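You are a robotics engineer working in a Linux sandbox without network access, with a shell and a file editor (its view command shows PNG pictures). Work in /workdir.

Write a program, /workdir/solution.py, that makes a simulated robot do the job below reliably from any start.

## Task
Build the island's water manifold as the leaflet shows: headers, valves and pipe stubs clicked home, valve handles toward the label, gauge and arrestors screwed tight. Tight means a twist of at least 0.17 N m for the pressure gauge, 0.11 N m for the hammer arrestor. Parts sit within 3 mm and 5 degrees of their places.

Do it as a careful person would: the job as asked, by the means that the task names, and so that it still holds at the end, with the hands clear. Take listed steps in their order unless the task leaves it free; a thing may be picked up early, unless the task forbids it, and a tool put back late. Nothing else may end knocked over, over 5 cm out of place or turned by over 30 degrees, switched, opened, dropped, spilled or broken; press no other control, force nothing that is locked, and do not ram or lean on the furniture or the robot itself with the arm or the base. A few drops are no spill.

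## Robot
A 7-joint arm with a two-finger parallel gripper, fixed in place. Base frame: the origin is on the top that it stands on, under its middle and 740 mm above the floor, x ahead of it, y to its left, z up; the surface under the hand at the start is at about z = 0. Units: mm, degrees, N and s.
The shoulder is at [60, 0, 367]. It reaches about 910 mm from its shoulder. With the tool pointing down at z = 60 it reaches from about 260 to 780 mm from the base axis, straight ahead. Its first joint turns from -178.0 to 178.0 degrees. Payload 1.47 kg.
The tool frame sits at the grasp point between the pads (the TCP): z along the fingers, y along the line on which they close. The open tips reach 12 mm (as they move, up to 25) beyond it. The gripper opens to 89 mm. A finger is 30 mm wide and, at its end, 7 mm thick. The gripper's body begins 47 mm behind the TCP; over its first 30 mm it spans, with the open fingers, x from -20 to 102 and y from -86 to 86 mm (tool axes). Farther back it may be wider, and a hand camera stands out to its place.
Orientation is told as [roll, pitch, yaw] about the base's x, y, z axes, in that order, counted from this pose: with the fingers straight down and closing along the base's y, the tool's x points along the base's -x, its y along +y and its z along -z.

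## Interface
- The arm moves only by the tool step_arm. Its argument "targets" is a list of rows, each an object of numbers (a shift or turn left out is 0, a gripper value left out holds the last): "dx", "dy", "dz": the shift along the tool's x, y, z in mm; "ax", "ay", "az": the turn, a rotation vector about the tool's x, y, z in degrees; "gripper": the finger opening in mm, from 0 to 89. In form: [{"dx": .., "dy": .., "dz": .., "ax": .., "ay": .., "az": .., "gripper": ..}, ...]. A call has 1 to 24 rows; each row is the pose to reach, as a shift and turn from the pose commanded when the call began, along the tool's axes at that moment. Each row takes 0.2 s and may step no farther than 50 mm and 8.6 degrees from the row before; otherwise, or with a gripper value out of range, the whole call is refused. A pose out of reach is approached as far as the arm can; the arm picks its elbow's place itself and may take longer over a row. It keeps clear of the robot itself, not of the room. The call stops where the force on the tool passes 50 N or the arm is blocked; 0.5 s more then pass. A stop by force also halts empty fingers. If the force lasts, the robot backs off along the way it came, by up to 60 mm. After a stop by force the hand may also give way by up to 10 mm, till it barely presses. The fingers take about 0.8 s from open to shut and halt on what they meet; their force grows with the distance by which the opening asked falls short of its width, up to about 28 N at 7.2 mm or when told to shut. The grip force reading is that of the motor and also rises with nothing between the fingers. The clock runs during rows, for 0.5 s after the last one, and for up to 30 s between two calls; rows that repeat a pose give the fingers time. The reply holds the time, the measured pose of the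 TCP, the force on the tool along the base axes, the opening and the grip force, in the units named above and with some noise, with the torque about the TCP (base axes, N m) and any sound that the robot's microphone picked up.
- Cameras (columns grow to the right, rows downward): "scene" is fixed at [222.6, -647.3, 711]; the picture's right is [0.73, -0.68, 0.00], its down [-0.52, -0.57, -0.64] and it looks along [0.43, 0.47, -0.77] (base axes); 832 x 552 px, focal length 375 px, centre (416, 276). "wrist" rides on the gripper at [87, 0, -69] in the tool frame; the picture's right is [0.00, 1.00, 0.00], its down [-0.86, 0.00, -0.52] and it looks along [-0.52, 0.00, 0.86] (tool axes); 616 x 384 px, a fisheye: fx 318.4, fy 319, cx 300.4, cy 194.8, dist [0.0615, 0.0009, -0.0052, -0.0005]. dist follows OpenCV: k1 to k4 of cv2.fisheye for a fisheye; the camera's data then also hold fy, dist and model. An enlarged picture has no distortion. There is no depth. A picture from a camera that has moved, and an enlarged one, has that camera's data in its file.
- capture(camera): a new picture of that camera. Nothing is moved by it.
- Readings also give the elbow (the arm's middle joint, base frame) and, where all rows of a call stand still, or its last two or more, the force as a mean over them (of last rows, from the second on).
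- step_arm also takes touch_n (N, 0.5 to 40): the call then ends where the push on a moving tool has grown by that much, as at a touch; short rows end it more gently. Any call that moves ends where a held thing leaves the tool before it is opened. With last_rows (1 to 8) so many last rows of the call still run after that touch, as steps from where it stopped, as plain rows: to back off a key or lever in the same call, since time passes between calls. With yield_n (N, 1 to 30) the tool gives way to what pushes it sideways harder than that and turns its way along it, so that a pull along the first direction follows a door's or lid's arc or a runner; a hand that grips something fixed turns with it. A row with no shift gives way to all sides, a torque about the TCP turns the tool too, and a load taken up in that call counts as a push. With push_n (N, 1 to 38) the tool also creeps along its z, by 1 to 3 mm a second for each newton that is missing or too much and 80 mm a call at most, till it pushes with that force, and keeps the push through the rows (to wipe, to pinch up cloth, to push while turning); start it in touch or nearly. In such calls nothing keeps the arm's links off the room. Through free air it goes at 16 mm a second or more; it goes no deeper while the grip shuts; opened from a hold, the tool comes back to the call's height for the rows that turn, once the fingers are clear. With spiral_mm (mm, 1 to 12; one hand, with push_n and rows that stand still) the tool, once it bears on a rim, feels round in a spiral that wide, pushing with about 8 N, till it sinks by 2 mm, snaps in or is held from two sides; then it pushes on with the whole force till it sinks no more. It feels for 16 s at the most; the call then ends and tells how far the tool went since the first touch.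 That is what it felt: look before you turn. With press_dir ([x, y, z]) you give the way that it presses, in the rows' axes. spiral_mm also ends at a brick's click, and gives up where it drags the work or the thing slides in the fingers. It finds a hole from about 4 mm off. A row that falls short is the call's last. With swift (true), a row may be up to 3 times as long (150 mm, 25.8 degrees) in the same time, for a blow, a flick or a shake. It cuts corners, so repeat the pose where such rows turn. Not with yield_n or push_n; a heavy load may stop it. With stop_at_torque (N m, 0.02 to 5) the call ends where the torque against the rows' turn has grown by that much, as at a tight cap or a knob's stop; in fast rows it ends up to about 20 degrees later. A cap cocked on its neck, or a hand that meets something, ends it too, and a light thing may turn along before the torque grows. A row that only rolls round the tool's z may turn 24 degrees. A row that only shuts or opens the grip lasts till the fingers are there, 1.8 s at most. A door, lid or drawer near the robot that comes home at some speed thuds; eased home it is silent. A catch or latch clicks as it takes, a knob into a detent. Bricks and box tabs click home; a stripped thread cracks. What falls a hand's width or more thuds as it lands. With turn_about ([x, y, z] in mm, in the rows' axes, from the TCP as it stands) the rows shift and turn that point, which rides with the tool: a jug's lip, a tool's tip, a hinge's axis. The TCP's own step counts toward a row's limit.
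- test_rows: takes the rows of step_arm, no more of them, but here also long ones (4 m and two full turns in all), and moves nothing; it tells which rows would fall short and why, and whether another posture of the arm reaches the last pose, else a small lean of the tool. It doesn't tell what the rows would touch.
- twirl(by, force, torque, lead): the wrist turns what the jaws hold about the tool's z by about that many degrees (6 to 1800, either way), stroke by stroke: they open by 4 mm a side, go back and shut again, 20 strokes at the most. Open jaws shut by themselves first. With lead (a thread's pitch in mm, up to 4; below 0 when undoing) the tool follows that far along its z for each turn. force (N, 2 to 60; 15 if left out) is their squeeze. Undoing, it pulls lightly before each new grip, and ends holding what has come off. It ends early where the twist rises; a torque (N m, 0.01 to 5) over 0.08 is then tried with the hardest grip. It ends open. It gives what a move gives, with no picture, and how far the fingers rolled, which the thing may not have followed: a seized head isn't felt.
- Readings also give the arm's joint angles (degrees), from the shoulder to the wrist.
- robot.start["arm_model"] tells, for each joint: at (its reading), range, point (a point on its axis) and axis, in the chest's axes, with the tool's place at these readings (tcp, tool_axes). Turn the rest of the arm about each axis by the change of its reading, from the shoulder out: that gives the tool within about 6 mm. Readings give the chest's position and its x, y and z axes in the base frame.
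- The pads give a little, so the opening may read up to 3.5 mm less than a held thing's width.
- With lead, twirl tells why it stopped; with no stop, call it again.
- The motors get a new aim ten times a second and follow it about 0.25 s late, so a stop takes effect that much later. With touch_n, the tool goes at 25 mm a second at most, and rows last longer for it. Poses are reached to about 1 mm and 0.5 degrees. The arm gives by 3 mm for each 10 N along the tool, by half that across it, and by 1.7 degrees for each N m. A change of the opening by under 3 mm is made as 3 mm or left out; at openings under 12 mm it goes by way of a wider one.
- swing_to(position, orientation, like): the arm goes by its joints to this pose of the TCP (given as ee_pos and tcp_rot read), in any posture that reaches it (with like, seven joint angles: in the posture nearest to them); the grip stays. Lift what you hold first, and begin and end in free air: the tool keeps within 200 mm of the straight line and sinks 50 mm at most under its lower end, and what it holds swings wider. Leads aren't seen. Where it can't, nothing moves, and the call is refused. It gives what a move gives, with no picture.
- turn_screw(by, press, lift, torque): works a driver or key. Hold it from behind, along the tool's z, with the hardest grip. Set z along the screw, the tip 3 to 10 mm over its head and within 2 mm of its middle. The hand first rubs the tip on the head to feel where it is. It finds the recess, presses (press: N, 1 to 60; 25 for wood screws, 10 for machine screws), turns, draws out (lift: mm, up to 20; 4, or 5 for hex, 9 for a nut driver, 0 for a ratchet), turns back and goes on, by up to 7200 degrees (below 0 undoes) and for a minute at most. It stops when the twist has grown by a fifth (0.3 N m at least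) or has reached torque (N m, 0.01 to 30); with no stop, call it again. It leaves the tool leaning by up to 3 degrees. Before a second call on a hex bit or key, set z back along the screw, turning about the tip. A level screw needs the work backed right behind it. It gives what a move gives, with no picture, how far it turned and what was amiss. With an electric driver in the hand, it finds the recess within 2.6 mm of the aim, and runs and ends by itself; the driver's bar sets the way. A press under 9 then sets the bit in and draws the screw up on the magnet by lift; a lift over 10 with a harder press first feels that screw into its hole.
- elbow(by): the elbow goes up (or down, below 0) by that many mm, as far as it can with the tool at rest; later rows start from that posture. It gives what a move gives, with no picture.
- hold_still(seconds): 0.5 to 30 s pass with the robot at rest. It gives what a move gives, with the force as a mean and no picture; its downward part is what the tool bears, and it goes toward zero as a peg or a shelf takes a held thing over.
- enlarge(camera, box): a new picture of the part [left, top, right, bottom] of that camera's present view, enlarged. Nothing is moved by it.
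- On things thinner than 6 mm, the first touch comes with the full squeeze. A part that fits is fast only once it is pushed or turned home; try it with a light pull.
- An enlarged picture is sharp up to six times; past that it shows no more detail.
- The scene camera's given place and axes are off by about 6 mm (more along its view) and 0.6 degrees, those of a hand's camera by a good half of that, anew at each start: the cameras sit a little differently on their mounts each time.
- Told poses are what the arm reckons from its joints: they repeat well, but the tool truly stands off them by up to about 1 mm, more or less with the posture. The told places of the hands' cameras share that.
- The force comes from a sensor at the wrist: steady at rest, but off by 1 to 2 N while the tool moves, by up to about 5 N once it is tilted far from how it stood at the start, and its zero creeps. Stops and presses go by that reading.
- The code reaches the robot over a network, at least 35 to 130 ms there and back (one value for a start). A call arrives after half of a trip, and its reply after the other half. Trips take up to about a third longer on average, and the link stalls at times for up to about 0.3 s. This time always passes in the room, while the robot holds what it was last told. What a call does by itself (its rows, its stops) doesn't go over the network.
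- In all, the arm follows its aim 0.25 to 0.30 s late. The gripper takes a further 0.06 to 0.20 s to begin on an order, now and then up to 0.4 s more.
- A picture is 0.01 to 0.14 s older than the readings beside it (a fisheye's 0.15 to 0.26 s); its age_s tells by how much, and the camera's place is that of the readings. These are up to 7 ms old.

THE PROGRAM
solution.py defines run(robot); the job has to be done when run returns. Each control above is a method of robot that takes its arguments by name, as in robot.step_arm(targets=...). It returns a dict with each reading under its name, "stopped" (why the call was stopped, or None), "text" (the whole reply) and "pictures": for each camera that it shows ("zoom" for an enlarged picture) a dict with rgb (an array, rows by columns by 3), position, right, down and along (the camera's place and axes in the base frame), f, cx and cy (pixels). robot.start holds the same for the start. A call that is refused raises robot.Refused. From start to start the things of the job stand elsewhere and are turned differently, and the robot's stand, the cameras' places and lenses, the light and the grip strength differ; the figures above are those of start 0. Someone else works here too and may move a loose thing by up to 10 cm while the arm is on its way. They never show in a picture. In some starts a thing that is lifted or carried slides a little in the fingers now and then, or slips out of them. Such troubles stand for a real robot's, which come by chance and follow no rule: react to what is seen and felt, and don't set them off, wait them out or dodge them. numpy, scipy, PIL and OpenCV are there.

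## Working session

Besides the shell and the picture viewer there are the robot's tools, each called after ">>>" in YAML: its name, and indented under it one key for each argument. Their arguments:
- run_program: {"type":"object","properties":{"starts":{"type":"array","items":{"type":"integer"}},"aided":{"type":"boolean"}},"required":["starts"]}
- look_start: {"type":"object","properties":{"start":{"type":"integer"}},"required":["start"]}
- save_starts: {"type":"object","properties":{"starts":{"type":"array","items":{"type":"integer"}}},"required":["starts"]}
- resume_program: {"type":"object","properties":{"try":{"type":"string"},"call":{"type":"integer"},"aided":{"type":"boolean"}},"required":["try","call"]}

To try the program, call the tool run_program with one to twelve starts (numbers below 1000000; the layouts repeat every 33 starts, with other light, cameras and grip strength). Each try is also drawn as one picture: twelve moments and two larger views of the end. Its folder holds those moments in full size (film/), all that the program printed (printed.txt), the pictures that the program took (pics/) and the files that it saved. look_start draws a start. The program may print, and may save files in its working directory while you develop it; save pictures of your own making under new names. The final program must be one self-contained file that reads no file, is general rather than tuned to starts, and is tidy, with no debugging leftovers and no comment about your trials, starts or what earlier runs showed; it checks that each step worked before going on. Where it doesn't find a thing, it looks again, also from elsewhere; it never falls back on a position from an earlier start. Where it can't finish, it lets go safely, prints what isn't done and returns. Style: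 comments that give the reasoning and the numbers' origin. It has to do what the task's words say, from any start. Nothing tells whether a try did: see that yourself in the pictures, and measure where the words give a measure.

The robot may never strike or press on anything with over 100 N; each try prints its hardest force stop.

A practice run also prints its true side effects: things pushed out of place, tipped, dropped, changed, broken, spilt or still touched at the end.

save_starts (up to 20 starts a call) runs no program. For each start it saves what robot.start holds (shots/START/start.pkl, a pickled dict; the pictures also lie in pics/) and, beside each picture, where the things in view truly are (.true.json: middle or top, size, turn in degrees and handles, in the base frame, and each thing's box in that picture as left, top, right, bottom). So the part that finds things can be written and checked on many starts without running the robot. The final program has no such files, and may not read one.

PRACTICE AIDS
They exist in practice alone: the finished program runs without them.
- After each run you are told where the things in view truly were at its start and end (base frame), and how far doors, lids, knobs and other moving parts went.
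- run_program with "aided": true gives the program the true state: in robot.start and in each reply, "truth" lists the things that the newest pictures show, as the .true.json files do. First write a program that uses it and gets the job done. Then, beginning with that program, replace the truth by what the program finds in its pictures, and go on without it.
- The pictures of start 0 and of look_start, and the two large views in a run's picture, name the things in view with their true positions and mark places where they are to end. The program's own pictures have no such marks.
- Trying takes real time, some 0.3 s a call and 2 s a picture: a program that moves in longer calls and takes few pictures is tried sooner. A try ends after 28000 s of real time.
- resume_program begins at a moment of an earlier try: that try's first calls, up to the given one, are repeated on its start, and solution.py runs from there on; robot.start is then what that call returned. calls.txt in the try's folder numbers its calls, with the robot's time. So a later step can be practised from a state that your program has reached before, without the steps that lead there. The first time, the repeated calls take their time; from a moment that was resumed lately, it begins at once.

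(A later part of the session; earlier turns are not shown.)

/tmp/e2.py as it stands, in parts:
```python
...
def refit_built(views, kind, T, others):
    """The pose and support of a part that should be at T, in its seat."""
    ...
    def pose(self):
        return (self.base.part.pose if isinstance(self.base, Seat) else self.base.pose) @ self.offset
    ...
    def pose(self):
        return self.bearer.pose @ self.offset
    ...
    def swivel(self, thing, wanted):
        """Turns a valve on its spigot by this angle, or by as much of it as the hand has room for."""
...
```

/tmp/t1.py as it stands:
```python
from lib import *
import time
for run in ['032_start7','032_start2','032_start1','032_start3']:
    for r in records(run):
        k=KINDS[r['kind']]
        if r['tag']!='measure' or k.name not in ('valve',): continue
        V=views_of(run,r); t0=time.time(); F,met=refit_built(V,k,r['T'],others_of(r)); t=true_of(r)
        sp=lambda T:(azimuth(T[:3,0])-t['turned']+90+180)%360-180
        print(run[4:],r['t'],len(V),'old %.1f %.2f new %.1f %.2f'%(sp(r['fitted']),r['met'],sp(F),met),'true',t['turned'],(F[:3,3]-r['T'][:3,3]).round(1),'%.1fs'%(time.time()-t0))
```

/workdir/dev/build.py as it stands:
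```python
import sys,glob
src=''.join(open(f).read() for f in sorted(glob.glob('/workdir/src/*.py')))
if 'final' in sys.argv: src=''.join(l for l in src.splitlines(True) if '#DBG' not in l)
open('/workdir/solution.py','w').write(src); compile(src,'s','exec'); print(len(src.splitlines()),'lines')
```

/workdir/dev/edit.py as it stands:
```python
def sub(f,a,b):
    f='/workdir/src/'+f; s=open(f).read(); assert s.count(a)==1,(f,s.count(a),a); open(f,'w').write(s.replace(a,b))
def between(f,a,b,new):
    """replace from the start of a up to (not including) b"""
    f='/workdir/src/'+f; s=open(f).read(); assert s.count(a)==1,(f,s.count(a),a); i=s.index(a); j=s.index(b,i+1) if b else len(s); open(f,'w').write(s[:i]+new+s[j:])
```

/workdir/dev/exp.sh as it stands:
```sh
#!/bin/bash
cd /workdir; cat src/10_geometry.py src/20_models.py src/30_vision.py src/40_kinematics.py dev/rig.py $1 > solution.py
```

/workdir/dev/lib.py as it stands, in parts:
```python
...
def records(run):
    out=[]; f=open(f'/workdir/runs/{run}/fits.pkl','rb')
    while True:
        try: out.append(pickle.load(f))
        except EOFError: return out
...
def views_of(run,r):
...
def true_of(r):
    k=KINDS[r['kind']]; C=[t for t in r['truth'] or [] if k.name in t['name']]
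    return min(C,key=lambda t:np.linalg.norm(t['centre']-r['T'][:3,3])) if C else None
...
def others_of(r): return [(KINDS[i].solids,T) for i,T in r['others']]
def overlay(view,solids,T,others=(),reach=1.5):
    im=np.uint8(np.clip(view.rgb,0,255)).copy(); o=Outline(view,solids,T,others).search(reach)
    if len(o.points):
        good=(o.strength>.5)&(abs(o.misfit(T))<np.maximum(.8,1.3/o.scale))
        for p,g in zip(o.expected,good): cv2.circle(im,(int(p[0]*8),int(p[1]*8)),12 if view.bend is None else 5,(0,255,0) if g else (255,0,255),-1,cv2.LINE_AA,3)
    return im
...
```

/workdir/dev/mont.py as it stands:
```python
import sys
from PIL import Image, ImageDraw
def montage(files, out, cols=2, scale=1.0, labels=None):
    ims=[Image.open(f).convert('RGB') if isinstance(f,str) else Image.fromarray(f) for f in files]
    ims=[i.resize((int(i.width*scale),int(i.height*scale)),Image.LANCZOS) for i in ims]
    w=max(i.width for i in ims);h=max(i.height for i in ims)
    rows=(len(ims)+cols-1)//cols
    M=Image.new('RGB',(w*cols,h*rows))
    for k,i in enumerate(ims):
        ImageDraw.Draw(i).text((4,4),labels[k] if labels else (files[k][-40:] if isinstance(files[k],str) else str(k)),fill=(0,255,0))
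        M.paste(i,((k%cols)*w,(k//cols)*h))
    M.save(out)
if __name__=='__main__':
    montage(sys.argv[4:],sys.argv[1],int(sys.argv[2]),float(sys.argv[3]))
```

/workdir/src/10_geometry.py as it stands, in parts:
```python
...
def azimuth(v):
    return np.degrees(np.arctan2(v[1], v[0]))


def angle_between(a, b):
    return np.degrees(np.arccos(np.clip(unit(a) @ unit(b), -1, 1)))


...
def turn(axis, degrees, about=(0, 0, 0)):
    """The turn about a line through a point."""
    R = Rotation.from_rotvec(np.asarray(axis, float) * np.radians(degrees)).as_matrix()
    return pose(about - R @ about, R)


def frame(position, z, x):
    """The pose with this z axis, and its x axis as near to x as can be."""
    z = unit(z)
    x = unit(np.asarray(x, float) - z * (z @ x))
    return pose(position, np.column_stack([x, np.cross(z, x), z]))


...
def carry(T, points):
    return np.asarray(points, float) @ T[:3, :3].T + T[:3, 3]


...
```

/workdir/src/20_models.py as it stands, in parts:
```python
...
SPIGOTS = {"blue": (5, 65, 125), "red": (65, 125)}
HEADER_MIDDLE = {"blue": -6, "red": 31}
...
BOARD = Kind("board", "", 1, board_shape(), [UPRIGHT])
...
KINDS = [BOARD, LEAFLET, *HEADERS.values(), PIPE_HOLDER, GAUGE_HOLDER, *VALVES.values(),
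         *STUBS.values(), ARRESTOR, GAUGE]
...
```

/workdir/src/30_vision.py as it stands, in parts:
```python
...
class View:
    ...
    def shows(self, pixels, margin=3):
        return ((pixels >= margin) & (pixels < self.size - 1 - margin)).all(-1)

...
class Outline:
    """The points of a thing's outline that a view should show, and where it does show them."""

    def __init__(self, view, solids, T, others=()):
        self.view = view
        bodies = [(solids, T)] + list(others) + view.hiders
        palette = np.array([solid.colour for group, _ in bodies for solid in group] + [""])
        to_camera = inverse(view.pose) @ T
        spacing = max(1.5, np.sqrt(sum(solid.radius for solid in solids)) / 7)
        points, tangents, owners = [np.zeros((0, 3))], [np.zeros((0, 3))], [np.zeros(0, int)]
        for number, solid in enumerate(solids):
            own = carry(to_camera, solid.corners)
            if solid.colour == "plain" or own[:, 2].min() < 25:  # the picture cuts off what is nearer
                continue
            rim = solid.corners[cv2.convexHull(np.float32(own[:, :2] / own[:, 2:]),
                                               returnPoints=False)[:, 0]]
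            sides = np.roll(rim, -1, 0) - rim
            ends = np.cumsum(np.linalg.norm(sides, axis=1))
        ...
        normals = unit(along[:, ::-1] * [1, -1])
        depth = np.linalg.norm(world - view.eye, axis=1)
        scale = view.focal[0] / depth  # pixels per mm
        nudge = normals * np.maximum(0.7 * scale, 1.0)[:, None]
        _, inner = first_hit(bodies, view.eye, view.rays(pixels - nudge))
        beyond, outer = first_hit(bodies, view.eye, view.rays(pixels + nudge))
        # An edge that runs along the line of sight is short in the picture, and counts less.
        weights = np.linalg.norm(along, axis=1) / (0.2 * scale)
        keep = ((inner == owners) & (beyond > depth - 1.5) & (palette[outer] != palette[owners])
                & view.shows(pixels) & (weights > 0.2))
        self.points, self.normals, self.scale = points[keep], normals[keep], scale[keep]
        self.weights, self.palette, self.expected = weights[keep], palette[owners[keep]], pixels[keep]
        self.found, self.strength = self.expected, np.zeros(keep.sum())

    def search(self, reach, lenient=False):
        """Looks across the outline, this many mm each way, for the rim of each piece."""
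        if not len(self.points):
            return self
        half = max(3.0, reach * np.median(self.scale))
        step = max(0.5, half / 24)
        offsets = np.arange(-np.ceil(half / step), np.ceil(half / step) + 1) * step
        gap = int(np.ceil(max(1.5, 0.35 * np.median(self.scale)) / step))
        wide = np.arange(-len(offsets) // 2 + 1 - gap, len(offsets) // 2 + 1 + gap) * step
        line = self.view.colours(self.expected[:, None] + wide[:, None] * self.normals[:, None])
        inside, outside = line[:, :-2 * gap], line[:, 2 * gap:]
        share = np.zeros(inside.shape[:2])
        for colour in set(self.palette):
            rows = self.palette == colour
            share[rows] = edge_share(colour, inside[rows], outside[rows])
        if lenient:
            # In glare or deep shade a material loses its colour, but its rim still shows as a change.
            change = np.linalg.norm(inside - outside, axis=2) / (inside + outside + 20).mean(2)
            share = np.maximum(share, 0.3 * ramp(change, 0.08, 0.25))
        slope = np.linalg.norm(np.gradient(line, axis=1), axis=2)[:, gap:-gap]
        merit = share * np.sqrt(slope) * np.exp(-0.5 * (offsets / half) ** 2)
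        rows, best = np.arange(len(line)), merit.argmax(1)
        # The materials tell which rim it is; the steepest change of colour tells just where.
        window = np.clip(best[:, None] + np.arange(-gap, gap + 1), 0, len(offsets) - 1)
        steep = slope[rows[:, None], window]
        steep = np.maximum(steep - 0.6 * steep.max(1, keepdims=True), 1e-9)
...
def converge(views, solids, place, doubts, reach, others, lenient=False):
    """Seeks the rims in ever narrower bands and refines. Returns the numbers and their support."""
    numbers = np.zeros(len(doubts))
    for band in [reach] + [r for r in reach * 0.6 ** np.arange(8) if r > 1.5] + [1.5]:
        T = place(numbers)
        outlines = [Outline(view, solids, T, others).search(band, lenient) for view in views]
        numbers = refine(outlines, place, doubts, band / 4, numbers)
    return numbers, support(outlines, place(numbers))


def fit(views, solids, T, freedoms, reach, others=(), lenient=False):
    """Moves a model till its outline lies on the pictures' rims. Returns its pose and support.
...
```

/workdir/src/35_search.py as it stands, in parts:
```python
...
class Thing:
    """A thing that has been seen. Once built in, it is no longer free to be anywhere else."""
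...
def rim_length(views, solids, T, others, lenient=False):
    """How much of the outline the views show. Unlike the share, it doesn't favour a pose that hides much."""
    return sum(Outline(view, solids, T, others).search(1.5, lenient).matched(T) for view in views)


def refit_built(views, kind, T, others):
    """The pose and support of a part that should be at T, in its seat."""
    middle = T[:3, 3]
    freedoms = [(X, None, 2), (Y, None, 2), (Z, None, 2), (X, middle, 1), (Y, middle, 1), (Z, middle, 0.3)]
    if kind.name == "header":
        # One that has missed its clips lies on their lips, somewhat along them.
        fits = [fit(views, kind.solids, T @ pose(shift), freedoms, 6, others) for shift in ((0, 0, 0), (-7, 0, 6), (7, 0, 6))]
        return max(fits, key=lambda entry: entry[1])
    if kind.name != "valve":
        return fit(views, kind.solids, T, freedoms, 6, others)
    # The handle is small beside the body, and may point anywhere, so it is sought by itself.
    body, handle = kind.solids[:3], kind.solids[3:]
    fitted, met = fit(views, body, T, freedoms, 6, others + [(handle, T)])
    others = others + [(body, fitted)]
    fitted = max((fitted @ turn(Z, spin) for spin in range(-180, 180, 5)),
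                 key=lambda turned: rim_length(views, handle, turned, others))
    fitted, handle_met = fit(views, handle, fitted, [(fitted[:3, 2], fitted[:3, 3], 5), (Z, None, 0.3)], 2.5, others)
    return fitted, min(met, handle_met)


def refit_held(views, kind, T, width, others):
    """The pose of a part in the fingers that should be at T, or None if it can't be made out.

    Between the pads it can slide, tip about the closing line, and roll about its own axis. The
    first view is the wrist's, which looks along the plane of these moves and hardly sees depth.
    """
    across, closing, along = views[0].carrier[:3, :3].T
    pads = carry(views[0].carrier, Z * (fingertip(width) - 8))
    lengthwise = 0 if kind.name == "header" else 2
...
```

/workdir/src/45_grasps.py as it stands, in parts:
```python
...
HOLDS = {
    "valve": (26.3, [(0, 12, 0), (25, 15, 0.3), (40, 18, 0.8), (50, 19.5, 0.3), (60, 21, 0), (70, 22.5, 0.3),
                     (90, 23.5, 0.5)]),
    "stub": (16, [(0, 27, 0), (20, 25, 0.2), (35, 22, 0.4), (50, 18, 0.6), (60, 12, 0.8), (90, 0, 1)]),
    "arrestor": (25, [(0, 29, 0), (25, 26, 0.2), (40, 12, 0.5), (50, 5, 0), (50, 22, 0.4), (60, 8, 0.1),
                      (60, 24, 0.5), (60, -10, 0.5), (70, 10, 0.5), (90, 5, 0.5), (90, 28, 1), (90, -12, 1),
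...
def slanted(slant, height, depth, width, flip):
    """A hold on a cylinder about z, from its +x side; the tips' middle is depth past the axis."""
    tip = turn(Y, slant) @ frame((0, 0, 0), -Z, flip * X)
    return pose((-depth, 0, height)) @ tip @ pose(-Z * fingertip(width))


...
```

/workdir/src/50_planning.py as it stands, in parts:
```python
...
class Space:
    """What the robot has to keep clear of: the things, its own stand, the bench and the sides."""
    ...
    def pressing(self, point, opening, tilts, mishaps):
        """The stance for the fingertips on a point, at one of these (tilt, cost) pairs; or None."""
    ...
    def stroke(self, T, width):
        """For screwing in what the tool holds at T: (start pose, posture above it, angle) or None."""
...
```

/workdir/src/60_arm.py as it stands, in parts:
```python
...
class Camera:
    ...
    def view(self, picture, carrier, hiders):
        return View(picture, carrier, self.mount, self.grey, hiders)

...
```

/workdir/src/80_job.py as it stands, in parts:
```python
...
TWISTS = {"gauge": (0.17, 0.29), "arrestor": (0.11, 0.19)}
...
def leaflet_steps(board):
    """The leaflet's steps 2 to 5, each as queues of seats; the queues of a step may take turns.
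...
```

```bash
cd /workdir && export OMP_NUM_THREADS=1 OPENBLAS_NUM_THREADS=1; sed -i "s/t\['turned'\]/t['yaw']/g" /tmp/t1.py; dev/py /tmp/t1.py
```

```text
start7 844.5 1 old -1.0 0.79 new -0.9 0.77 true -44.0 [-0.4  0.5  1.6] 0.6s
start7 942.6 1 old -1.7 0.78 new -0.7 0.67 true -41.0 [-0.1 -0.4  1.1] 0.6s
start7 970.1 1 old 0.2 0.86 new 0.2 0.83 true -44.0 [ 0.2 -0.1  1. ] 0.6s
start7 1052.0 1 old -1.9 0.82 new -4.1 0.54 true -45.0 [-0.1 -0.4  1.2] 0.6s
start7 1154.4 1 old 0.1 0.75 new -0.0 0.75 true -44.0 [-0.1 -0.5  0.7] 0.7s
start7 1325.7 1 old -17.2 0.68 new 1.7 0.80 true -26.0 [-0.3  0.5  0.9] 0.6s
start2 791.3 1 old 0.2 0.84 new 0.3 0.78 true -90.0 [ 0.4 -0.2  0.3] 0.6s
start2 867.0 1 old -0.8 0.84 new -1.0 0.75 true -90.0 [-0.5  0.9  1.7] 0.6s
start2 974.1 1 old -0.6 0.70 new -0.5 0.63 true -89.0 [-0.   0.5 -0. ] 0.7s
start2 1076.6 1 old -0.6 0.77 new -0.7 0.69 true -90.0 [0.2 0.6 0.2] 0.7s
start2 1183.6 1 old -4.6 0.73 new -2.2 0.68 true -83.0 [0.3 0.2 1.5] 0.7s
start2 1210.0 1 old 0.3 0.78 new 0.5 0.67 true -85.0 [0.7 1.  0.8] 0.7s
start2 1233.5 1 old 0.7 0.74 new 0.7 0.66 true -90.0 [0.7 1.  0.9] 0.7s
start1 920.9 1 old -1.1 0.78 new -1.5 0.71 true -87.0 [-0.8 -0.1  0.3] 0.6s
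start1 1024.9 1 old 1.3 0.73 new 0.3 0.68 true -101.0 [-0.2 -0.3  0.2] 0.6s
start1 1050.9 1 old -1.3 0.78 new -3.3 0.45 true -91.0 [-0.7 -0.4  0.8] 0.6s
start1 1067.2 1 old -0.5 0.78 new -0.7 0.66 true -89.0 [-1.  -0.3  0.7] 0.6s
start3 888.3 1 old -0.6 0.80 new -0.6 0.79 true -91.0 [-0.8 -0.   1.3] 0.6s
start3 984.0 1 old -0.1 0.81 new 0.2 0.80 true -91.0 [-0.7  0.2  1.3] 0.6s
start3 1207.8 1 old 0.2 0.86 new 0.2 0.69 true -91.0 [-0.4 -0.4  0.8] 0.6s
```

```bash
cd /workdir && export OMP_NUM_THREADS=1 OPENBLAS_NUM_THREADS=1; cat > /tmp/t2.py <<'E'
from lib import *
ims=[]
for run,t in [('032_start7',1052.0),('032_start1',1050.9),('032_start2',1183.6),('032_start3',888.3)]:
    r=min([r for r in records(run) if r['tag']=='measure'],key=lambda r:abs(r['t']-t)); k=KINDS[r['kind']]
    V=views_of(run,r); F,met=refit_built(V,k,r['T'],others_of(r)); ims.append(cv2.resize(overlay(V[0],k.solids,F,others_of(r)),(560,560),interpolation=cv2.INTER_AREA)); print(V[0].rgb.shape)
Image.fromarray(np.vstack([np.hstack(ims[:2]),np.hstack(ims[2:])])).save('/tmp/a.png')
E
dev/py /tmp/t2.py
```

```text
(616, 616, 3)
(616, 616, 3)
(616, 616, 3)
(616, 616, 3)
```

View /tmp/a.png

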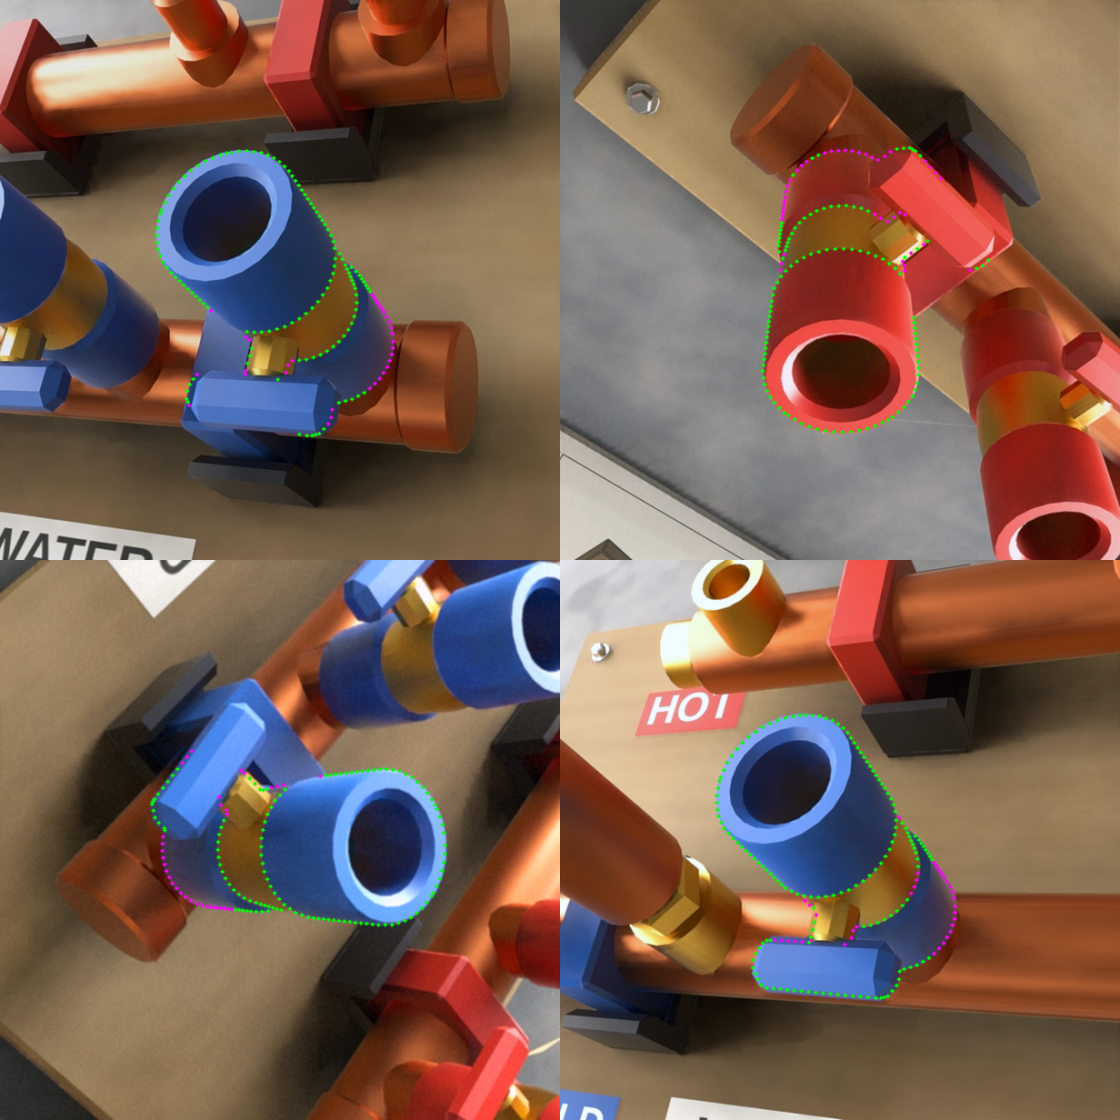

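```bash
cd /workdir && export OMP_NUM_THREADS=1 OPENBLAS_NUM_THREADS=1; cat > /tmp/e3.py <<'E'
from edit import *
sub('30_vision.py','''    """The points of a thing's outline that a view should show, and where it does show them."""

    def __init__(self, view, solids, T, others=()):
        self.view = view
''','''    """The points of a thing's outline that a view should show, and where it does show them.

    A lenient one also counts rims that show only as a change of shade: in glare, in deep shadow,
    or in front of something of the same colour.
    """

    def __init__(self, view, solids, T, others=(), lenient=False):
        self.view, self.lenient = view, lenient
''')
sub('30_vision.py','''        keep = ((inner == owners) & (beyond > depth - 1.5) & (palette[outer] != palette[owners])
                & view.shows(pixels) & (weights > 0.2))''','''        distinct = (palette[outer] != palette[owners]) | (lenient & (beyond > depth + 12))
        keep = (inner == owners) & (beyond > depth - 1.5) & distinct & view.shows(pixels) & (weights > 0.2)''')
sub('30_vision.py','def search(self, reach, lenient=False):','def search(self, reach):')
sub('30_vision.py','''        if lenient:
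            # In glare or deep shade a material loses its colour, but its rim still shows as a change.
''','''        if self.lenient:
''')
sub('30_vision.py','Outline(view, solids, T, others).search(band, lenient)','Outline(view, solids, T, others, lenient).search(band)')
sub('35_search.py','Outline(view, solids, T, others).search(1.5, lenient)','Outline(view, solids, T, others, lenient).search(1.5)')
between('35_search.py','''    fitted = max((fitted @ turn(Z, spin)''','''def refit_held(views''','''    fitted = max((fitted @ turn(Z, spin) for spin in range(-180, 180, 5)),
                 key=lambda turned: rim_length(views, handle, turned, others, True))
    freedoms = [(fitted[:3, 2], fitted[:3, 3], 5), (X, None, SL), (Y, None, SL), (Z, None, SL)]
    fitted, handle_met = fit(views, handle, fitted, freedoms, 2, others, True)
    return fitted, min(met, handle_met)
SL = 0.3


''')
E
dev/py /tmp/e3.py; cat > /tmp/t1.py <<'E'
import lib
from lib import *
for run in ['032_start7','032_start2','032_start1','032_start3']:
    for r in records(run):
        k=KINDS[r['kind']]
        if r['tag']!='measure' or k.name not in ('valve',): continue
        V=views_of(run,r); t=true_of(r); sp=lambda T:(azimuth(T[:3,0])-t['yaw']+90+180)%360-180
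        o=[]
        for lib.SL in (.1,.3,1):
            F,met=refit_built(V,k,r['T'],others_of(r)); o.append('%.1f/%.2f'%(sp(F),met))
        print(run[4:],r['t'],'old %.1f'%sp(r['fitted']),*o)
E
dev/py /tmp/t1.py
```

```text
start7 844.5 old -1.0 -1.3/0.73 -1.3/0.71 -0.9/0.71
start7 942.6 old -1.7 -0.7/0.61 -0.8/0.64 -0.5/0.64
start7 970.1 old 0.2 0.2/0.83 0.2/0.83 0.2/0.72
start7 1052.0 old -1.9 -1.7/0.56 -1.7/0.55 -1.6/0.58
start7 1154.4 old 0.1 0.1/0.75 0.1/0.75 -0.1/0.75
start7 1325.7 old -17.2 1.4/0.75 1.5/0.80 1.4/0.74
start2 791.3 old 0.2 0.3/0.77 0.0/0.74 -0.1/0.78
start2 867.0 old -0.8 -0.5/0.59 -0.3/0.59 -0.2/0.57
start2 974.1 old -0.6 -0.5/0.63 -0.5/0.63 -0.6/0.63
start2 1076.6 old -0.6 -0.7/0.69 -0.7/0.69 -0.1/0.69
start2 1183.6 old -4.6 -1.0/0.53 -1.0/0.53 -1.1/0.54
start2 1210.0 old 0.3 0.2/0.67 0.3/0.67 0.5/0.67
start2 1233.5 old 0.7 0.4/0.66 0.4/0.66 0.3/0.66
start1 920.9 old -1.1 -1.4/0.71 -1.5/0.71 -1.0/0.71
start1 1024.9 old 1.3 -0.1/0.68 -0.1/0.68 0.4/0.68
start1 1050.9 old -1.3 -0.4/0.54 -0.4/0.54 -0.2/0.56
start1 1067.2 old -0.5 0.0/0.57 0.0/0.57 -0.1/0.56
start3 888.3 old -0.6 -0.6/0.72 -0.6/0.75 -0.4/0.71
start3 984.0 old -0.1 0.2/0.77 0.1/0.73 0.1/0.72
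start3 1207.8 old 0.2 0.3/0.63 0.3/0.77 0.3/0.65
```

```bash
cd /workdir && export OMP_NUM_THREADS=1 OPENBLAS_NUM_THREADS=1; cat > /tmp/e4.py <<'E'
from edit import *
sub('35_search.py','(X, None, SL), (Y, None, SL), (Z, None, SL)]','(X, None, 1), (Y, None, 1), (Z, None, 1)]')
sub('35_search.py','''    return fitted, min(met, handle_met)
SL = 0.3
''','''    return fitted, min(met, handle_met + 0.1)  # its thin stem hardly shows
''')
E
dev/py /tmp/e4.py; ls /tmp/k*.pkl | tr '\n' ' '; cat > /tmp/t3.py <<'E'
from lib import *
import time
# feasibility of pressing / turning / swivelling / stub placing on a fully built board, over board places
tilt=lambda T:angle_between(T[:3,2],-Z)
for y,x,yaw in [(-308,255,-90),(-150,255,-90),(-65,255,-90),(0,255,-90),(60,255,-90),(130,255,-90),(242,255,-90),(67,293,-45)][int(sys.argv[1])::2]:
    board=Thing(BOARD,pose((x,y,18))@turn(Z,yaw),True); things=[board]; out=[]; t0=time.time()
    for queues in leaflet_steps(board):
        for seat in [s for q in queues for s in q]:
            k=seat.kind; t=Thing(k,seat.pose,True); seat.part=t; S=Space(things)
            if k.name in TWISTS:
                w,h=HOLDS[k.name]; p=S.stroke(frame(t.place,Z,X)@slanted(0,h[0][1],0,w,1),w); out.append(f'{k.name[0]}{p and p[2]}')
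            else:
                along=SPIGOTS[k.colour][0]-HEADER_MIDDLE[k.colour] if k.name=='header' else 0
                op,sl=(13,2) if k.name=='valve' else (0,6)
                s=S.pressing(carry(t.pose,(along,0,k.corners[:,2].max())),op,[(a,a/sl) for a in (0,8,16,24)],0)
                out.append(f'{k.name[0]}'+(f'{tilt(s.tool):.0f}/{s.cost:.1f}' if s else 'NONE'))
            things.append(t)
            if k.name in('valve','stub'):
                v=t if k.name=='valve' else seat.bearer; s=Space([o for o in things if o is not v]).swivel(v,90 if k.name=='valve' else 10); out[-1]+=f'(sw{tilt(s.tool):.0f}/{s.cost:.1f})' if s else '(swNONE)'
    print(y,*out,f'{time.time()-t0:.0f}s',flush=True)
E
(dev/py /tmp/t3.py 0 > /tmp/o0 2>&1 &  dev/py /tmp/t3.py 1 > /tmp/o1 2>&1; wait); cat /tmp/o0 /tmp/o1
```

```text
/tmp/k100.pkl /tmp/k101.pkl /tmp/k102.pkl /tmp/k103.pkl /tmp/k106.pkl /tmp/k108.pkl /tmp/k109.pkl /tmp/k111.pkl /tmp/k116.pkl /tmp/k119.pkl /tmp/k120.pkl /tmp/k121.pkl -308 h0/0.2 h0/0.2 g150 a150 a150 v0/0.2(sw0/0.8) v0/0.3(sw0/0.6) v0/0.2(sw0/0.2) v0/0.2(sw0/0.2) v0/0.1(sw0/0.1) s0/0.2(sw40/0.4) s0/0.2(sw50/0.5) s0/0.2(sw50/0.3) s8/0.1(sw50/0.5) s0/0.1(sw50/0.3) 9s
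-65 h8/2.5 h0/0.5 g150 a150 a150 v0/3.5(sw40/0.5) v0/4.2(sw25/0.3) v8/0.5(sw50/0.3) v0/0.6(sw0/0.6) v0/0.2(sw0/0.2) s0/4.1(sw40/1.3) s0/3.4(sw40/0.2) s16/0.1(sw50/0.3) s8/0.2(sw50/0.1) s0/0.4(sw50/0.4) 31s
60 h8/2.5 h0/1.4 g150 a150 a150 v0/3.4(swNONE) v0/3.4(sw40/0.9) v0/3.4(sw50/0.3) v8/0.4(sw50/0.2) v8/0.3(sw25/0.2) s0/4.3(sw50/2.2) s8/3.3(sw40/0.9) s0/4.1(sw50/0.3) s8/1.0(sw50/0.1) s8/0.7(sw50/0.2) 43s
242 h0/0.6 h0/0.3 g150 a150 a150 v0/0.7(sw0/1.3) v8/0.8(sw40/1.5) v0/4.2(sw25/0.3) v0/0.3(sw0/0.3) v0/0.7(sw0/0.7) s8/0.2(sw40/1.2) s16/0.2(sw40/0.7) s0/3.6(sw50/0.2) s0/0.6(sw50/0.2) s8/0.2(sw50/0.5) 29s
-150 h8/1.3 h0/0.2 g150 a150 a150 v0/4.7(sw25/0.7) v0/1.9(sw25/0.2) v0/0.2(sw0/0.2) v0/0.2(sw25/0.2) v0/0.2(sw0/0.2) s16/0.6(sw40/1.3) s8/0.7(sw50/0.5) s0/0.4(sw50/0.3) s0/0.2(sw50/0.1) s0/0.2(sw50/0.3) 18s
0 h8/2.6 h0/1.1 g150 a150 a150 v0/3.4(sw0/4.8) v0/3.4(sw40/0.6) v0/4.1(sw25/0.3) v8/0.3(sw25/0.2) v0/0.6(sw0/0.6) s8/3.3(sw40/1.6) s0/4.1(sw50/0.6) s0/3.5(sw50/0.3) s8/0.7(sw50/0.1) s8/0.2(sw50/0.2) 36s
130 h16/0.7 h0/1.1 g150 a150 a150 v0/4.1(sw0/5.1) v0/3.4(sw40/0.9) v0/3.4(sw40/0.4) v8/0.3(sw50/0.4) v8/0.4(sw50/0.4) s0/3.5(sw40/1.3) s0/4.1(sw50/1.7) s8/3.3(sw50/0.3) s8/0.7(sw50/0.2) s8/1.0(sw50/0.5) 50s
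67 h8/1.7 h0/0.2 g150 a150 a150 v0/4.5(sw25/0.5) v8/0.5(sw25/0.3) v0/0.4(sw0/0.4) v0/0.2(sw0/0.2) v0/0.4(sw0/0.2) s0/3.4(sw40/1.0) s8/1.1(sw50/0.6) s0/1.0(sw50/0.1) s0/0.2(sw50/0.1) s0/0.2(sw50/0.2) 28s
```

```bash
cd /workdir && python3 dev/build.py && ls RESUME 2>/dev/null
```

```text
2423 lines
```

>>> run_program:
  starts: [1,3,7,12,5,17]
  aided: true

```text
start 1: the program ran to its end; ended at 2529 s after 1540 calls; force stops 1, the hardest at 50 N; side effects: none; picture: runs/033_start1/film.png
truly, at the start (base frame, mm): cold header middle [264.0, 206.0, 31.0], turned 5.0 degrees; hot header middle [281.0, 291.0, 31.0], turned -5.0 degrees; hammer arrestor middle [425.0, 334.0, 13.0], turned -109.0 degrees; hammer arrestor middle [396.0, 95.0, 13.0], turned 77.0 degrees; pressure gauge middle [315.0, 505.0, 26.0], turned -64.0 degrees; blue valve middle [136.0, -546.0, 13.0], turned -15.0 degrees; blue valve middle [350.0, -398.0, 13.0], turned -126.0 degrees; blue valve middle [86.0, -259.0, 13.0], turned 20.0 degrees; red valve middle [419.0, -90.0, 13.0], turned 31.0 degrees; red valve middle [460.0, -393.0, 13.0], turned -175.0 degrees; blue pipe stub middle [220.0, -475.0, 48.0], turned -90.0 degrees; blue pipe stub middle [320.0, -475.0, 48.0], turned -90.0 degrees; blue pipe stub middle [420.0, -475.0, 48.0], turned -90.0 degrees; red pipe stub middle [270.0, -475.0, 48.0], turned -90.0 degrees; red pipe stub middle [370.0, -475.0, 48.0], turned -90.0 degrees; manifold leaflet middle [577.0, -112.0, 133.0], turned -90.0 degrees
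truly, at the end (base frame, mm): cold header middle [215.0, -54.0, 52.0], turned -90.0 degrees; hot header middle [315.0, -90.0, 52.0], turned -90.0 degrees; hammer arrestor middle [315.0, -7.0, 109.0], turned -47.0 degrees; hammer arrestor middle [215.0, -7.0, 109.0], turned 112.0 degrees; pressure gauge middle [46.0, 407.0, 24.0], turned 89.0 degrees; blue valve middle [207.0, -65.0, 93.0], turned -89.0 degrees; blue valve middle [218.0, -191.0, 93.0], turned -150.0 degrees; blue valve middle [220.0, -131.0, 93.0], turned -145.0 degrees; red valve middle [307.0, -125.0, 93.0], turned -90.0 degrees; red valve middle [307.0, -185.0, 93.0], turned -91.0 degrees; blue pipe stub middle [220.0, -475.0, 48.0], turned -90.0 degrees; blue pipe stub middle [320.0, -475.0, 48.0], turned -90.0 degrees; blue pipe stub middle [215.0, -65.0, 143.0], turned -164.0 degrees; red pipe stub middle [315.0, -125.0, 143.0], turned 38.0 degrees; red pipe stub middle [315.0, -185.0, 143.0], turned -131.0 degrees; pipe holder middle [320.0, -475.0, 15.0], turned -90.0 degrees
not done: ['gauge', 'blue valve', 'blue valve', 'blue stub', 'blue stub', 'blue stub']

start 3: the program ran to its end; ended at 2307 s after 1472 calls; force stops 1, the hardest at 73 N; side effects: none; picture: runs/033_start3/film.png
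truly, at the start (base frame, mm): cold header middle [292.0, 40.0, 31.0], turned -5.0 degrees; hot header middle [294.0, 130.0, 31.0], turned 7.0 degrees; hammer arrestor middle [451.0, 80.0, 12.0], turned -178.0 degrees; hammer arrestor middle [153.0, 270.0, 13.0], turned 146.0 degrees; pressure gauge middle [411.0, 277.0, 26.0], turned -62.0 degrees; blue valve middle [85.0, -573.0, 13.0], turned -40.0 degrees; blue valve middle [103.0, -473.0, 13.0], turned 141.0 degrees; blue valve middle [407.0, -719.0, 13.0], turned -94.0 degrees; red valve middle [493.0, -538.0, 13.0], turned 18.0 degrees; red valve middle [336.0, -460.0, 13.0], turned -152.0 degrees; blue pipe stub middle [220.0, -625.0, 48.0], turned -90.0 degrees; blue pipe stub middle [320.0, -625.0, 48.0], turned -90.0 degrees; blue pipe stub middle [420.0, -625.0, 48.0], turned -90.0 degrees; red pipe stub middle [270.0, -625.0, 48.0], turned -90.0 degrees; red pipe stub middle [370.0, -625.0, 48.0], turned -90.0 degrees; pipe holder middle [320.0, -625.0, 15.0], turned -90.0 degrees
truly, at the end (base frame, mm): cold header middle [215.0, -204.0, 52.0], turned -90.0 degrees; hot header middle [315.0, -240.0, 52.0], turned -90.0 degrees; hammer arrestor middle [215.0, -157.0, 109.0], turned 1.0 degrees; hammer arrestor middle [315.0, -157.0, 109.0], turned -41.0 degrees; pressure gauge middle [215.0, -87.0, 86.0], turned -40.0 degrees; blue valve middle [207.0, -275.0, 93.0], turned -91.0 degrees; blue valve middle [207.0, -215.0, 93.0], turned -90.0 degrees; blue valve middle [214.0, -343.0, 93.0], turned 170.0 degrees; red valve middle [307.0, -335.0, 93.0], turned -90.0 degrees; red valve middle [323.0, -277.0, 93.0], turned -109.0 degrees; blue pipe stub middle [215.0, -215.0, 143.0], turned 140.0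 degrees; blue pipe stub middle [215.0, -275.0, 143.0], turned 90.0 degrees; blue pipe stub middle [420.0, -625.0, 48.0], turned -90.0 degrees; red pipe stub middle [315.0, -335.0, 143.0], turned 79.0 degrees; red pipe stub middle [527.0, 259.0, 40.0], turned -73.0 degrees; manifold leaflet middle [529.0, -237.0, 133.0], turned -96.0 degrees
truly, parts that move: battery charger battery release key turns from 0 (shut) to 12 (open) degrees: -0 at the start, -0 to -0 on the way, -0 at the end
not done: ['blue valve', 'red valve', 'blue stub', 'red stub']

start 7: the program ran to its end; ended at 1805 s after 1226 calls; force stops 1, the hardest at 50 N; side effects: none; picture: runs/033_start7/film.png
truly, at the start (base frame, mm): cold header middle [140.0, 290.0, 31.0], turned 47.0 degrees; hot header middle [80.0, 354.0, 20.0], turned -136.0 degrees; hammer arrestor middle [16.0, 487.0, 13.0], turned -7.0 degrees; hammer arrestor middle [83.0, 544.0, 13.0], turned -151.0 degrees; pressure gauge middle [259.0, 284.0, 26.0], turned 120.0 degrees; blue valve middle [462.0, 105.0, 13.0], turned 23.0 degrees; blue valve middle [398.0, -285.0, 13.0], turned -63.0 degrees; blue valve middle [574.0, 39.0, 13.0], turned -57.0 degrees; red valve middle [664.0, -32.0, 13.0], turned -40.0 degrees; red valve middle [279.0, -104.0, 15.0], turned 51.0 degrees; blue pipe stub middle [632.0, -236.0, 48.0], turned -32.0 degrees; blue pipe stub middle [685.0, -151.0, 48.0], turned -32.0 degrees; blue pipe stub middle [738.0, -66.0, 48.0], turned -32.0 degrees; red pipe stub middle [658.0, -193.0, 48.0], turned -32.0 degrees; red pipe stub middle [711.0, -108.0, 48.0], turned -32.0 degrees; manifold leaflet middle [527.0, 292.0, 133.0], turned -45.0 degrees
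truly, at the end (base frame, mm): cold header middle [261.0, 43.0, 52.0], turned -45.0 degrees; hot header middle [357.0, 89.0, 52.0], turned -45.0 degrees; hammer arrestor middle [299.0, 147.0, 109.0], turned 115.0 degrees; hammer arrestor middle [228.0, 76.0, 109.0], turned 21.0 degrees; pressure gauge middle [178.0, 126.0, 86.0], turned 74.0 degrees; blue valve middle [306.0, -12.0, 93.0], turned -45.0 degrees; blue valve middle [263.0, 30.0, 93.0], turned -44.0 degrees; blue valve middle [348.0, -55.0, 93.0], turned -45.0 degrees; red valve middle [376.0, 58.0, 93.0], turned -46.0 degrees; red valve middle [419.0, 16.0, 93.0], turned -45.0 degrees; blue pipe stub middle [269.0, 35.0, 143.0], turned 104.0 degrees; blue pipe stub middle [311.0, -7.0, 144.0], turned -131.0 degrees; blue pipe stub middle [353.0, -49.0, 143.0], turned 96.0 degrees; red pipe stub middle [382.0, 64.0, 143.0], turned 135.0 degrees; red pipe stub middle [424.0, 22.0, 143.0], turned -112.0 degrees; manifold leaflet middle [527.0, 292.0, 133.0], turned -45.0 degrees
truly, parts that move: battery charger battery release key turns from 0 (shut) to 12 (open) degrees: -0 at the start, -0 to -0 on the way, -0 at the end
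not done: []

start 12: the program ran to its end; ended at 1988 s after 1369 calls; force stops 1, the hardest at 51 N; side effects: none; picture: runs/033_start12/film.png
truly, at the start (base frame, mm): cold header middle [294.0, 7.0, 31.0], turned -2.0 degrees; hot header middle [330.0, 89.0, 31.0], turned -8.0 degrees; hammer arrestor middle [253.0, -23.0, 12.0], turned -92.0 degrees; hammer arrestor middle [274.0, 265.0, 13.0], turned 131.0 degrees; pressure gauge middle [445.0, -132.0, 26.0], turned 97.0 degrees; blue valve middle [198.0, -511.0, 13.0], turned 178.0 degrees; blue valve middle [485.0, -578.0, 13.0], turned -124.0 degrees; blue valve middle [50.0, -645.0, 13.0], turned -77.0 degrees; red valve middle [59.0, -565.0, 13.0], turned -178.0 degrees; red valve middle [400.0, -401.0, 13.0], turned -84.0 degrees; blue pipe stub middle [256.0, -677.0, 48.0], turned -94.0 degrees; blue pipe stub middle [355.0, -685.0, 48.0], turned -94.0 degrees; blue pipe stub middle [455.0, -692.0, 48.0], turned -94.0 degrees; red pipe stub middle [305.0, -681.0, 48.0], turned -94.0 degrees; red pipe stub middle [405.0, -689.0, 48.0], turned -94.0 degrees; manifold leaflet middle [571.0, -308.0, 133.0], turned -90.0 degrees
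truly, at the end (base frame, mm): cold header middle [215.0, -254.0, 52.0], turned -90.0 degrees; hot header middle [315.0, -290.0, 52.0], turned -90.0 degrees; hammer arrestor middle [215.0, -207.0, 109.0], turned 64.0 degrees; hammer arrestor middle [315.0, -207.0, 109.0], turned -45.0 degrees; pressure gauge middle [215.0, -137.0, 86.0], turned 56.0 degrees; blue valve middle [207.0, -265.0, 93.0], turned -90.0 degrees; blue valve middle [207.0, -385.0, 93.0], turned 88.0 degrees; blue valve middle [207.0, -325.0, 93.0], turned -90.0 degrees; red valve middle [307.0, -325.0, 93.0], turned -90.0 degrees; red valve middle [308.0, -385.0, 94.0], turned -90.0 degrees; blue pipe stub middle [215.0, -265.0, 143.0], turned 145.0 degrees; blue pipe stub middle [355.0, -685.0, 48.0], turned -94.0 degrees; blue pipe stub middle [215.0, -325.0, 143.0], turned 53.0 degrees; red pipe stub middle [308.0, -490.0, 8.0], turned 25.0 degrees; red pipe stub middle [315.0, -325.0, 143.0], turned 62.0 degrees; pipe holder middle [355.0, -685.0, 15.0], turned -94.0 degrees
not done: ['blue valve', 'blue stub', 'red stub']

start 5: the program ran to its end; ended at 1794 s after 1185 calls; force stops 0; side effects: none; picture: runs/033_start5/film.png
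truly, at the start (base frame, mm): cold header middle [372.0, 212.0, 31.0], turned 2.0 degrees; hot header middle [232.0, 285.0, 31.0], turned 2.0 degrees; hammer arrestor middle [468.0, 389.0, 13.0], turned -144.0 degrees; hammer arrestor middle [242.0, 144.0, 12.0], turned 80.0 degrees; pressure gauge middle [196.0, 452.0, 26.0], turned -16.0 degrees; blue valve middle [100.0, -476.0, 13.0], turned -53.0 degrees; blue valve middle [116.0, -285.0, 13.0], turned -100.0 degrees; blue valve middle [409.0, 48.0, 13.0], turned -127.0 degrees; red valve middle [261.0, -554.0, 13.0], turned 26.0 degrees; red valve middle [400.0, -80.0, 13.0], turned -71.0 degrees; blue pipe stub middle [313.0, -423.0, 48.0], turned -56.0 degrees; blue pipe stub middle [396.0, -367.0, 48.0], turned -56.0 degrees; blue pipe stub middle [479.0, -310.0, 48.0], turned -56.0 degrees; red pipe stub middle [355.0, -395.0, 48.0], turned -56.0 degrees; red pipe stub middle [437.0, -338.0, 48.0], turned -56.0 degrees; pipe holder middle [396.0, -367.0, 15.0], turned -56.0 degrees
truly, at the end (base frame, mm): cold header middle [215.0, -54.0, 52.0], turned -90.0 degrees; hot header middle [315.0, -90.0, 52.0], turned -90.0 degrees; hammer arrestor middle [215.0, -7.0, 109.0], turned 7.0 degrees; hammer arrestor middle [315.0, -7.0, 109.0], turned -129.0 degrees; pressure gauge middle [215.0, 63.0, 86.0], turned 25.0 degrees; blue valve middle [207.0, -125.0, 93.0], turned -91.0 degrees; blue valve middle [207.0, -65.0, 94.0], turned -88.0 degrees; blue valve middle [207.0, -185.0, 93.0], turned -90.0 degrees; red valve middle [307.0, -185.0, 93.0], turned -90.0 degrees; red valve middle [307.0, -125.0, 93.0], turned -89.0 degrees; blue pipe stub middle [215.0, -65.0, 144.0], turned 59.0 degrees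; blue pipe stub middle [215.0, -185.0, 143.0], turned 24.0 degrees; blue pipe stub middle [215.0, -125.0, 143.0], turned -52.0 degrees; red pipe stub middle [315.0, -185.0, 143.0], turned -154.0 degrees; red pipe stub middle [315.0, -126.0, 143.0], turned 50.0 degrees; pipe holder middle [396.0, -367.0, 15.0], turned -56.0 degrees
truly, parts that move: battery charger battery release key turns from 0 (shut) to 12 (open) degrees: -0 at the start, -0 to -0 on the way, -0 at the end
not done: []

start 17: the program ran to its end; ended at 1866 s after 1112 calls; force stops 0; side effects: none; picture: runs/033_start17/film.png
truly, at the start (base frame, mm): cold header middle [287.0, 52.0, 31.0], turned 4.0 degrees; hot header middle [216.0, 347.0, 20.0], turned -168.0 degrees; hammer arrestor middle [191.0, 269.0, 49.0], turned -106.0 degrees; hammer arrestor middle [296.0, 191.0, 13.0], turned -52.0 degrees; pressure gauge middle [469.0, 161.0, 26.0], turned -116.0 degrees; blue valve middle [267.0, -391.0, 13.0], turned 107.0 degrees; blue valve middle [69.0, -585.0, 13.0], turned 61.0 degrees; blue valve middle [509.0, -570.0, 13.0], turned 20.0 degrees; red valve middle [542.0, -466.0, 13.0], turned -81.0 degrees; red valve middle [116.0, -350.0, 13.0], turned -93.0 degrees; blue pipe stub middle [214.0, -566.0, 48.0], turned -104.0 degrees; blue pipe stub middle [311.0, -589.0, 48.0], turned -104.0 degrees; blue pipe stub middle [408.0, -613.0, 48.0], turned -104.0 degrees; red pipe stub middle [262.0, -577.0, 48.0], turned -104.0 degrees; red pipe stub middle [359.0, -601.0, 48.0], turned -104.0 degrees; pipe holder middle [311.0, -589.0, 15.0], turned -104.0 degrees
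truly, at the end (base frame, mm): cold header middle [215.0, -154.0, 52.0], turned -90.0 degrees; hot header middle [535.0, 284.0, 20.0], turned 120.0 degrees; hammer arrestor middle [215.0, -107.0, 109.0], turned 157.0 degrees; hammer arrestor middle [296.0, 191.0, 13.0], turned -52.0 degrees; pressure gauge middle [215.0, -37.0, 86.0], turned 139.0 degrees; blue valve middle [207.0, -225.0, 93.0], turned -90.0 degrees; blue valve middle [207.0, -285.0, 93.0], turned -90.0 degrees; blue valve middle [207.0, -165.0, 93.0], turned -89.0 degrees; red valve middle [542.0, -466.0, 13.0], turned -81.0 degrees; red valve middle [116.0, -350.0, 13.0], turned -93.0 degrees; blue pipe stub middle [215.0, -285.0, 143.0], turned 13.0 degrees; blue pipe stub middle [215.0, -165.0, 143.0], turned 140.0 degrees; blue pipe stub middle [215.0, -225.0, 143.0], turned 61.0 degrees; red pipe stub middle [262.0, -577.0, 48.0], turned -104.0 degrees; red pipe stub middle [359.0, -601.0, 48.0], turned -104.0 degrees; pipe holder middle [311.0, -589.0, 15.0], turned -104.0 degrees
not done: ['red header', 'arrestor', 'red valve', 'red valve', 'red stub', 'red stub']
```

```bash
cd /workdir; for s in 1 3 12 17 5 7; do echo "== $s"; grep -e SETBACK -e 'lost sight' -e recover -e ' ! ' -e END runs/033_start$s/log.txt | grep -v -e snap -e 'force on the tool changed' -e 'torque' -e 'push on' | cut -c1-110 | sed 's/ t [0-9.]*$//' | uniq -c | head -24; done
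```

```text
== 1
      1    ! 2.50 elbow {'by': 300} {'out of reach, approached as far as the arm can': 'row 1'}
      1 lost sight of gauge [313.8 505.6  25.6]
      1 SETBACK gauge something is no longer where it was
      1 lost sight of gauge [ 44.7 410.8  25.4]
      1 SETBACK gauge something is no longer where it was
      1 lost sight of gauge [135.9 -15.5  37.3]
      1 SETBACK gauge something is no longer where it was
      1 lost sight of gauge [131.4 -37.1  25.4]
      1 SETBACK gauge something is no longer where it was
      1 lost sight of gauge [130.8 -12.6  25.4]
      1 SETBACK gauge something is no longer where it was
      1 lost sight of gauge [ 67.5 400.6  25.4]
      1 SETBACK gauge something is no longer where it was
      1 lost sight of gauge [ 44.9 410.   25.3]
      1 SETBACK gauge something is no longer where it was
      1 lost sight of gauge [ 47.  408.7  25.4]
      1 SETBACK gauge something is no longer where it was
      1    ! 615.00 step_arm  {'stopped': 'stopped in row 3: the held thing left the tool; the commanded pose is now t
      1 SETBACK arrestor the part slipped out of the fingers
      1 lost sight of arrestor [406.1  92.3  80.3]
      1 lost sight of gauge [136.4 -31.9  37.4]
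      1    ! 1304.00 step_arm  {'stopped': 'stopped in row 9: the held thing left the tool; the commanded pose is now 
      1 SETBACK blue valve the blue valve does not click home
      1    ! 1362.10 step_arm  {'stopped': 'stopped in row 9: the held thing left the tool; the commanded pose is now 
== 3
      1 SETBACK red valve the fingers did not close on the red valve
      1 lost sight of red valve [ 330.9 -463.2   13.2]
      1 SETBACK red valve something is no longer where it was
      3 SETBACK red valve the red valve does not click home
      1    ! 1280.20 step_arm  {'stopped': 'stopped in row 13: the held thing left the tool; the commanded pose is now
      1 SETBACK red valve the red valve does not click home
      1    ! 1334.70 step_arm  {'stopped': 'stopped in row 4: the held thing left the tool; the commanded pose is now 
      1 SETBACK red valve the red valve does not click home
      1    ! 1370.50 step_arm  {'stopped': 'stopped in row 1: the held thing left the tool; the commanded pose is now 
      1 SETBACK red valve the red valve does not click home
      1    ! 1571.20 step_arm  {'stopped': 'stopped in row 3: the held thing left the tool; the commanded pose is now 
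      1 SETBACK blue valve the blue valve does not click home
      1    ! 1621.70 step_arm  {'stopped': 'stopped in row 4: the held thing left the tool; the commanded pose is now 
      1 SETBACK blue valve the blue valve does not click home
      1    ! 1660.40 step_arm  {'stopped': 'stopped in row 2: the held thing left the tool; the commanded pose is now 
      1 SETBACK blue valve the blue valve does not click home
      1    ! 1696.10 step_arm  {'stopped': 'stopped in row 1: the held thing left the tool; the commanded pose is now 
      1 SETBACK blue valve the blue valve does not click home
      1    ! 1734.80 step_arm  {'stopped': 'stopped in row 22: the held thing left the tool; the commanded pose is now
      1 SETBACK blue valve the blue valve does not click home
      1    ! 1787.20 step_arm  {'stopped': 'stopped in row 3: the held thing left the tool; the commanded pose is now 
      1 SETBACK blue valve the blue valve does not click home
      1    ! 1838.00 step_arm  {'stopped': 'stopped in row 4: the held thing left the tool; the commanded pose is now 
      1 SETBACK blue valve the blue valve does not click home
== 12
      1 lost sight of gauge [ 446.6 -131.3   24. ]
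      1 lost sight of gauge [ 442.3 -130.7   25.5]
      1 SETBACK arrestor something is no longer where it was
      2 SETBACK gauge the hand can't get at the gauge
      1 SETBACK blue valve the fingers did not close on the blue valve
      1 lost sight of blue valve [ 479.6 -583.6   13.2]
      1 SETBACK blue valve something is no longer where it was
      1    ! 1421.30 step_arm  {'stopped': 'stopped in row 1: the held thing left the tool; the commanded pose is now 
      1 SETBACK blue valve the blue valve does not click home
      1    ! 1459.00 step_arm  {'stopped': 'stopped in row 10: the force on the tool passed its limit at 51 N (the rea
      1 SETBACK blue valve the blue valve does not click home
      1    ! 1490.60 step_arm  {'stopped': 'stopped in row 1: the held thing left the tool; the commanded pose is now 
      1 SETBACK blue valve the blue valve does not click home
      1    ! 1527.20 step_arm  {'stopped': 'stopped in row 4: the held thing left the tool; the commanded pose is now 
      3 SETBACK blue valve the blue valve does not click home
      1    ! 1848.60 swing_to  {'stopped': 'the held thing left the tool; the commanded pose is now the measured one',
      1 SETBACK red stub the part slipped out of the fingers
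      1 lost sight of red stub [ 337.2 -527.2  163.1]
      1 lost sight of red stub [ 322.3 -517.6   48. ]
      1 SETBACK red stub something is no longer where it was
      1 lost sight of red stub [ 320.7 -516.8   48. ]
      1 SETBACK red stub something is no longer where it was
      1 lost sight of red stub [ 319.7 -516.7   48. ]
      1 SETBACK red stub something is no longer where it was
== 17
      1 SETBACK blue header the fingers met something on their way to the blue header
      1 END t 1865.90 cpu 324.83 MB 507
== 5
      1 SETBACK arrestor the fingers did not close on the arrestor
      1 lost sight of arrestor [243.6 144.   12.4]
      1 SETBACK arrestor something is no longer where it was
      1 END t 1794.30 cpu 210.64 MB 524
== 7
      1 lost sight of blue valve [ 402.6 -290.5   13.2]
      1 SETBACK blue valve the blue valve is no longer where it was
      1 END t 1804.70 cpu 255.43 MB 524
```

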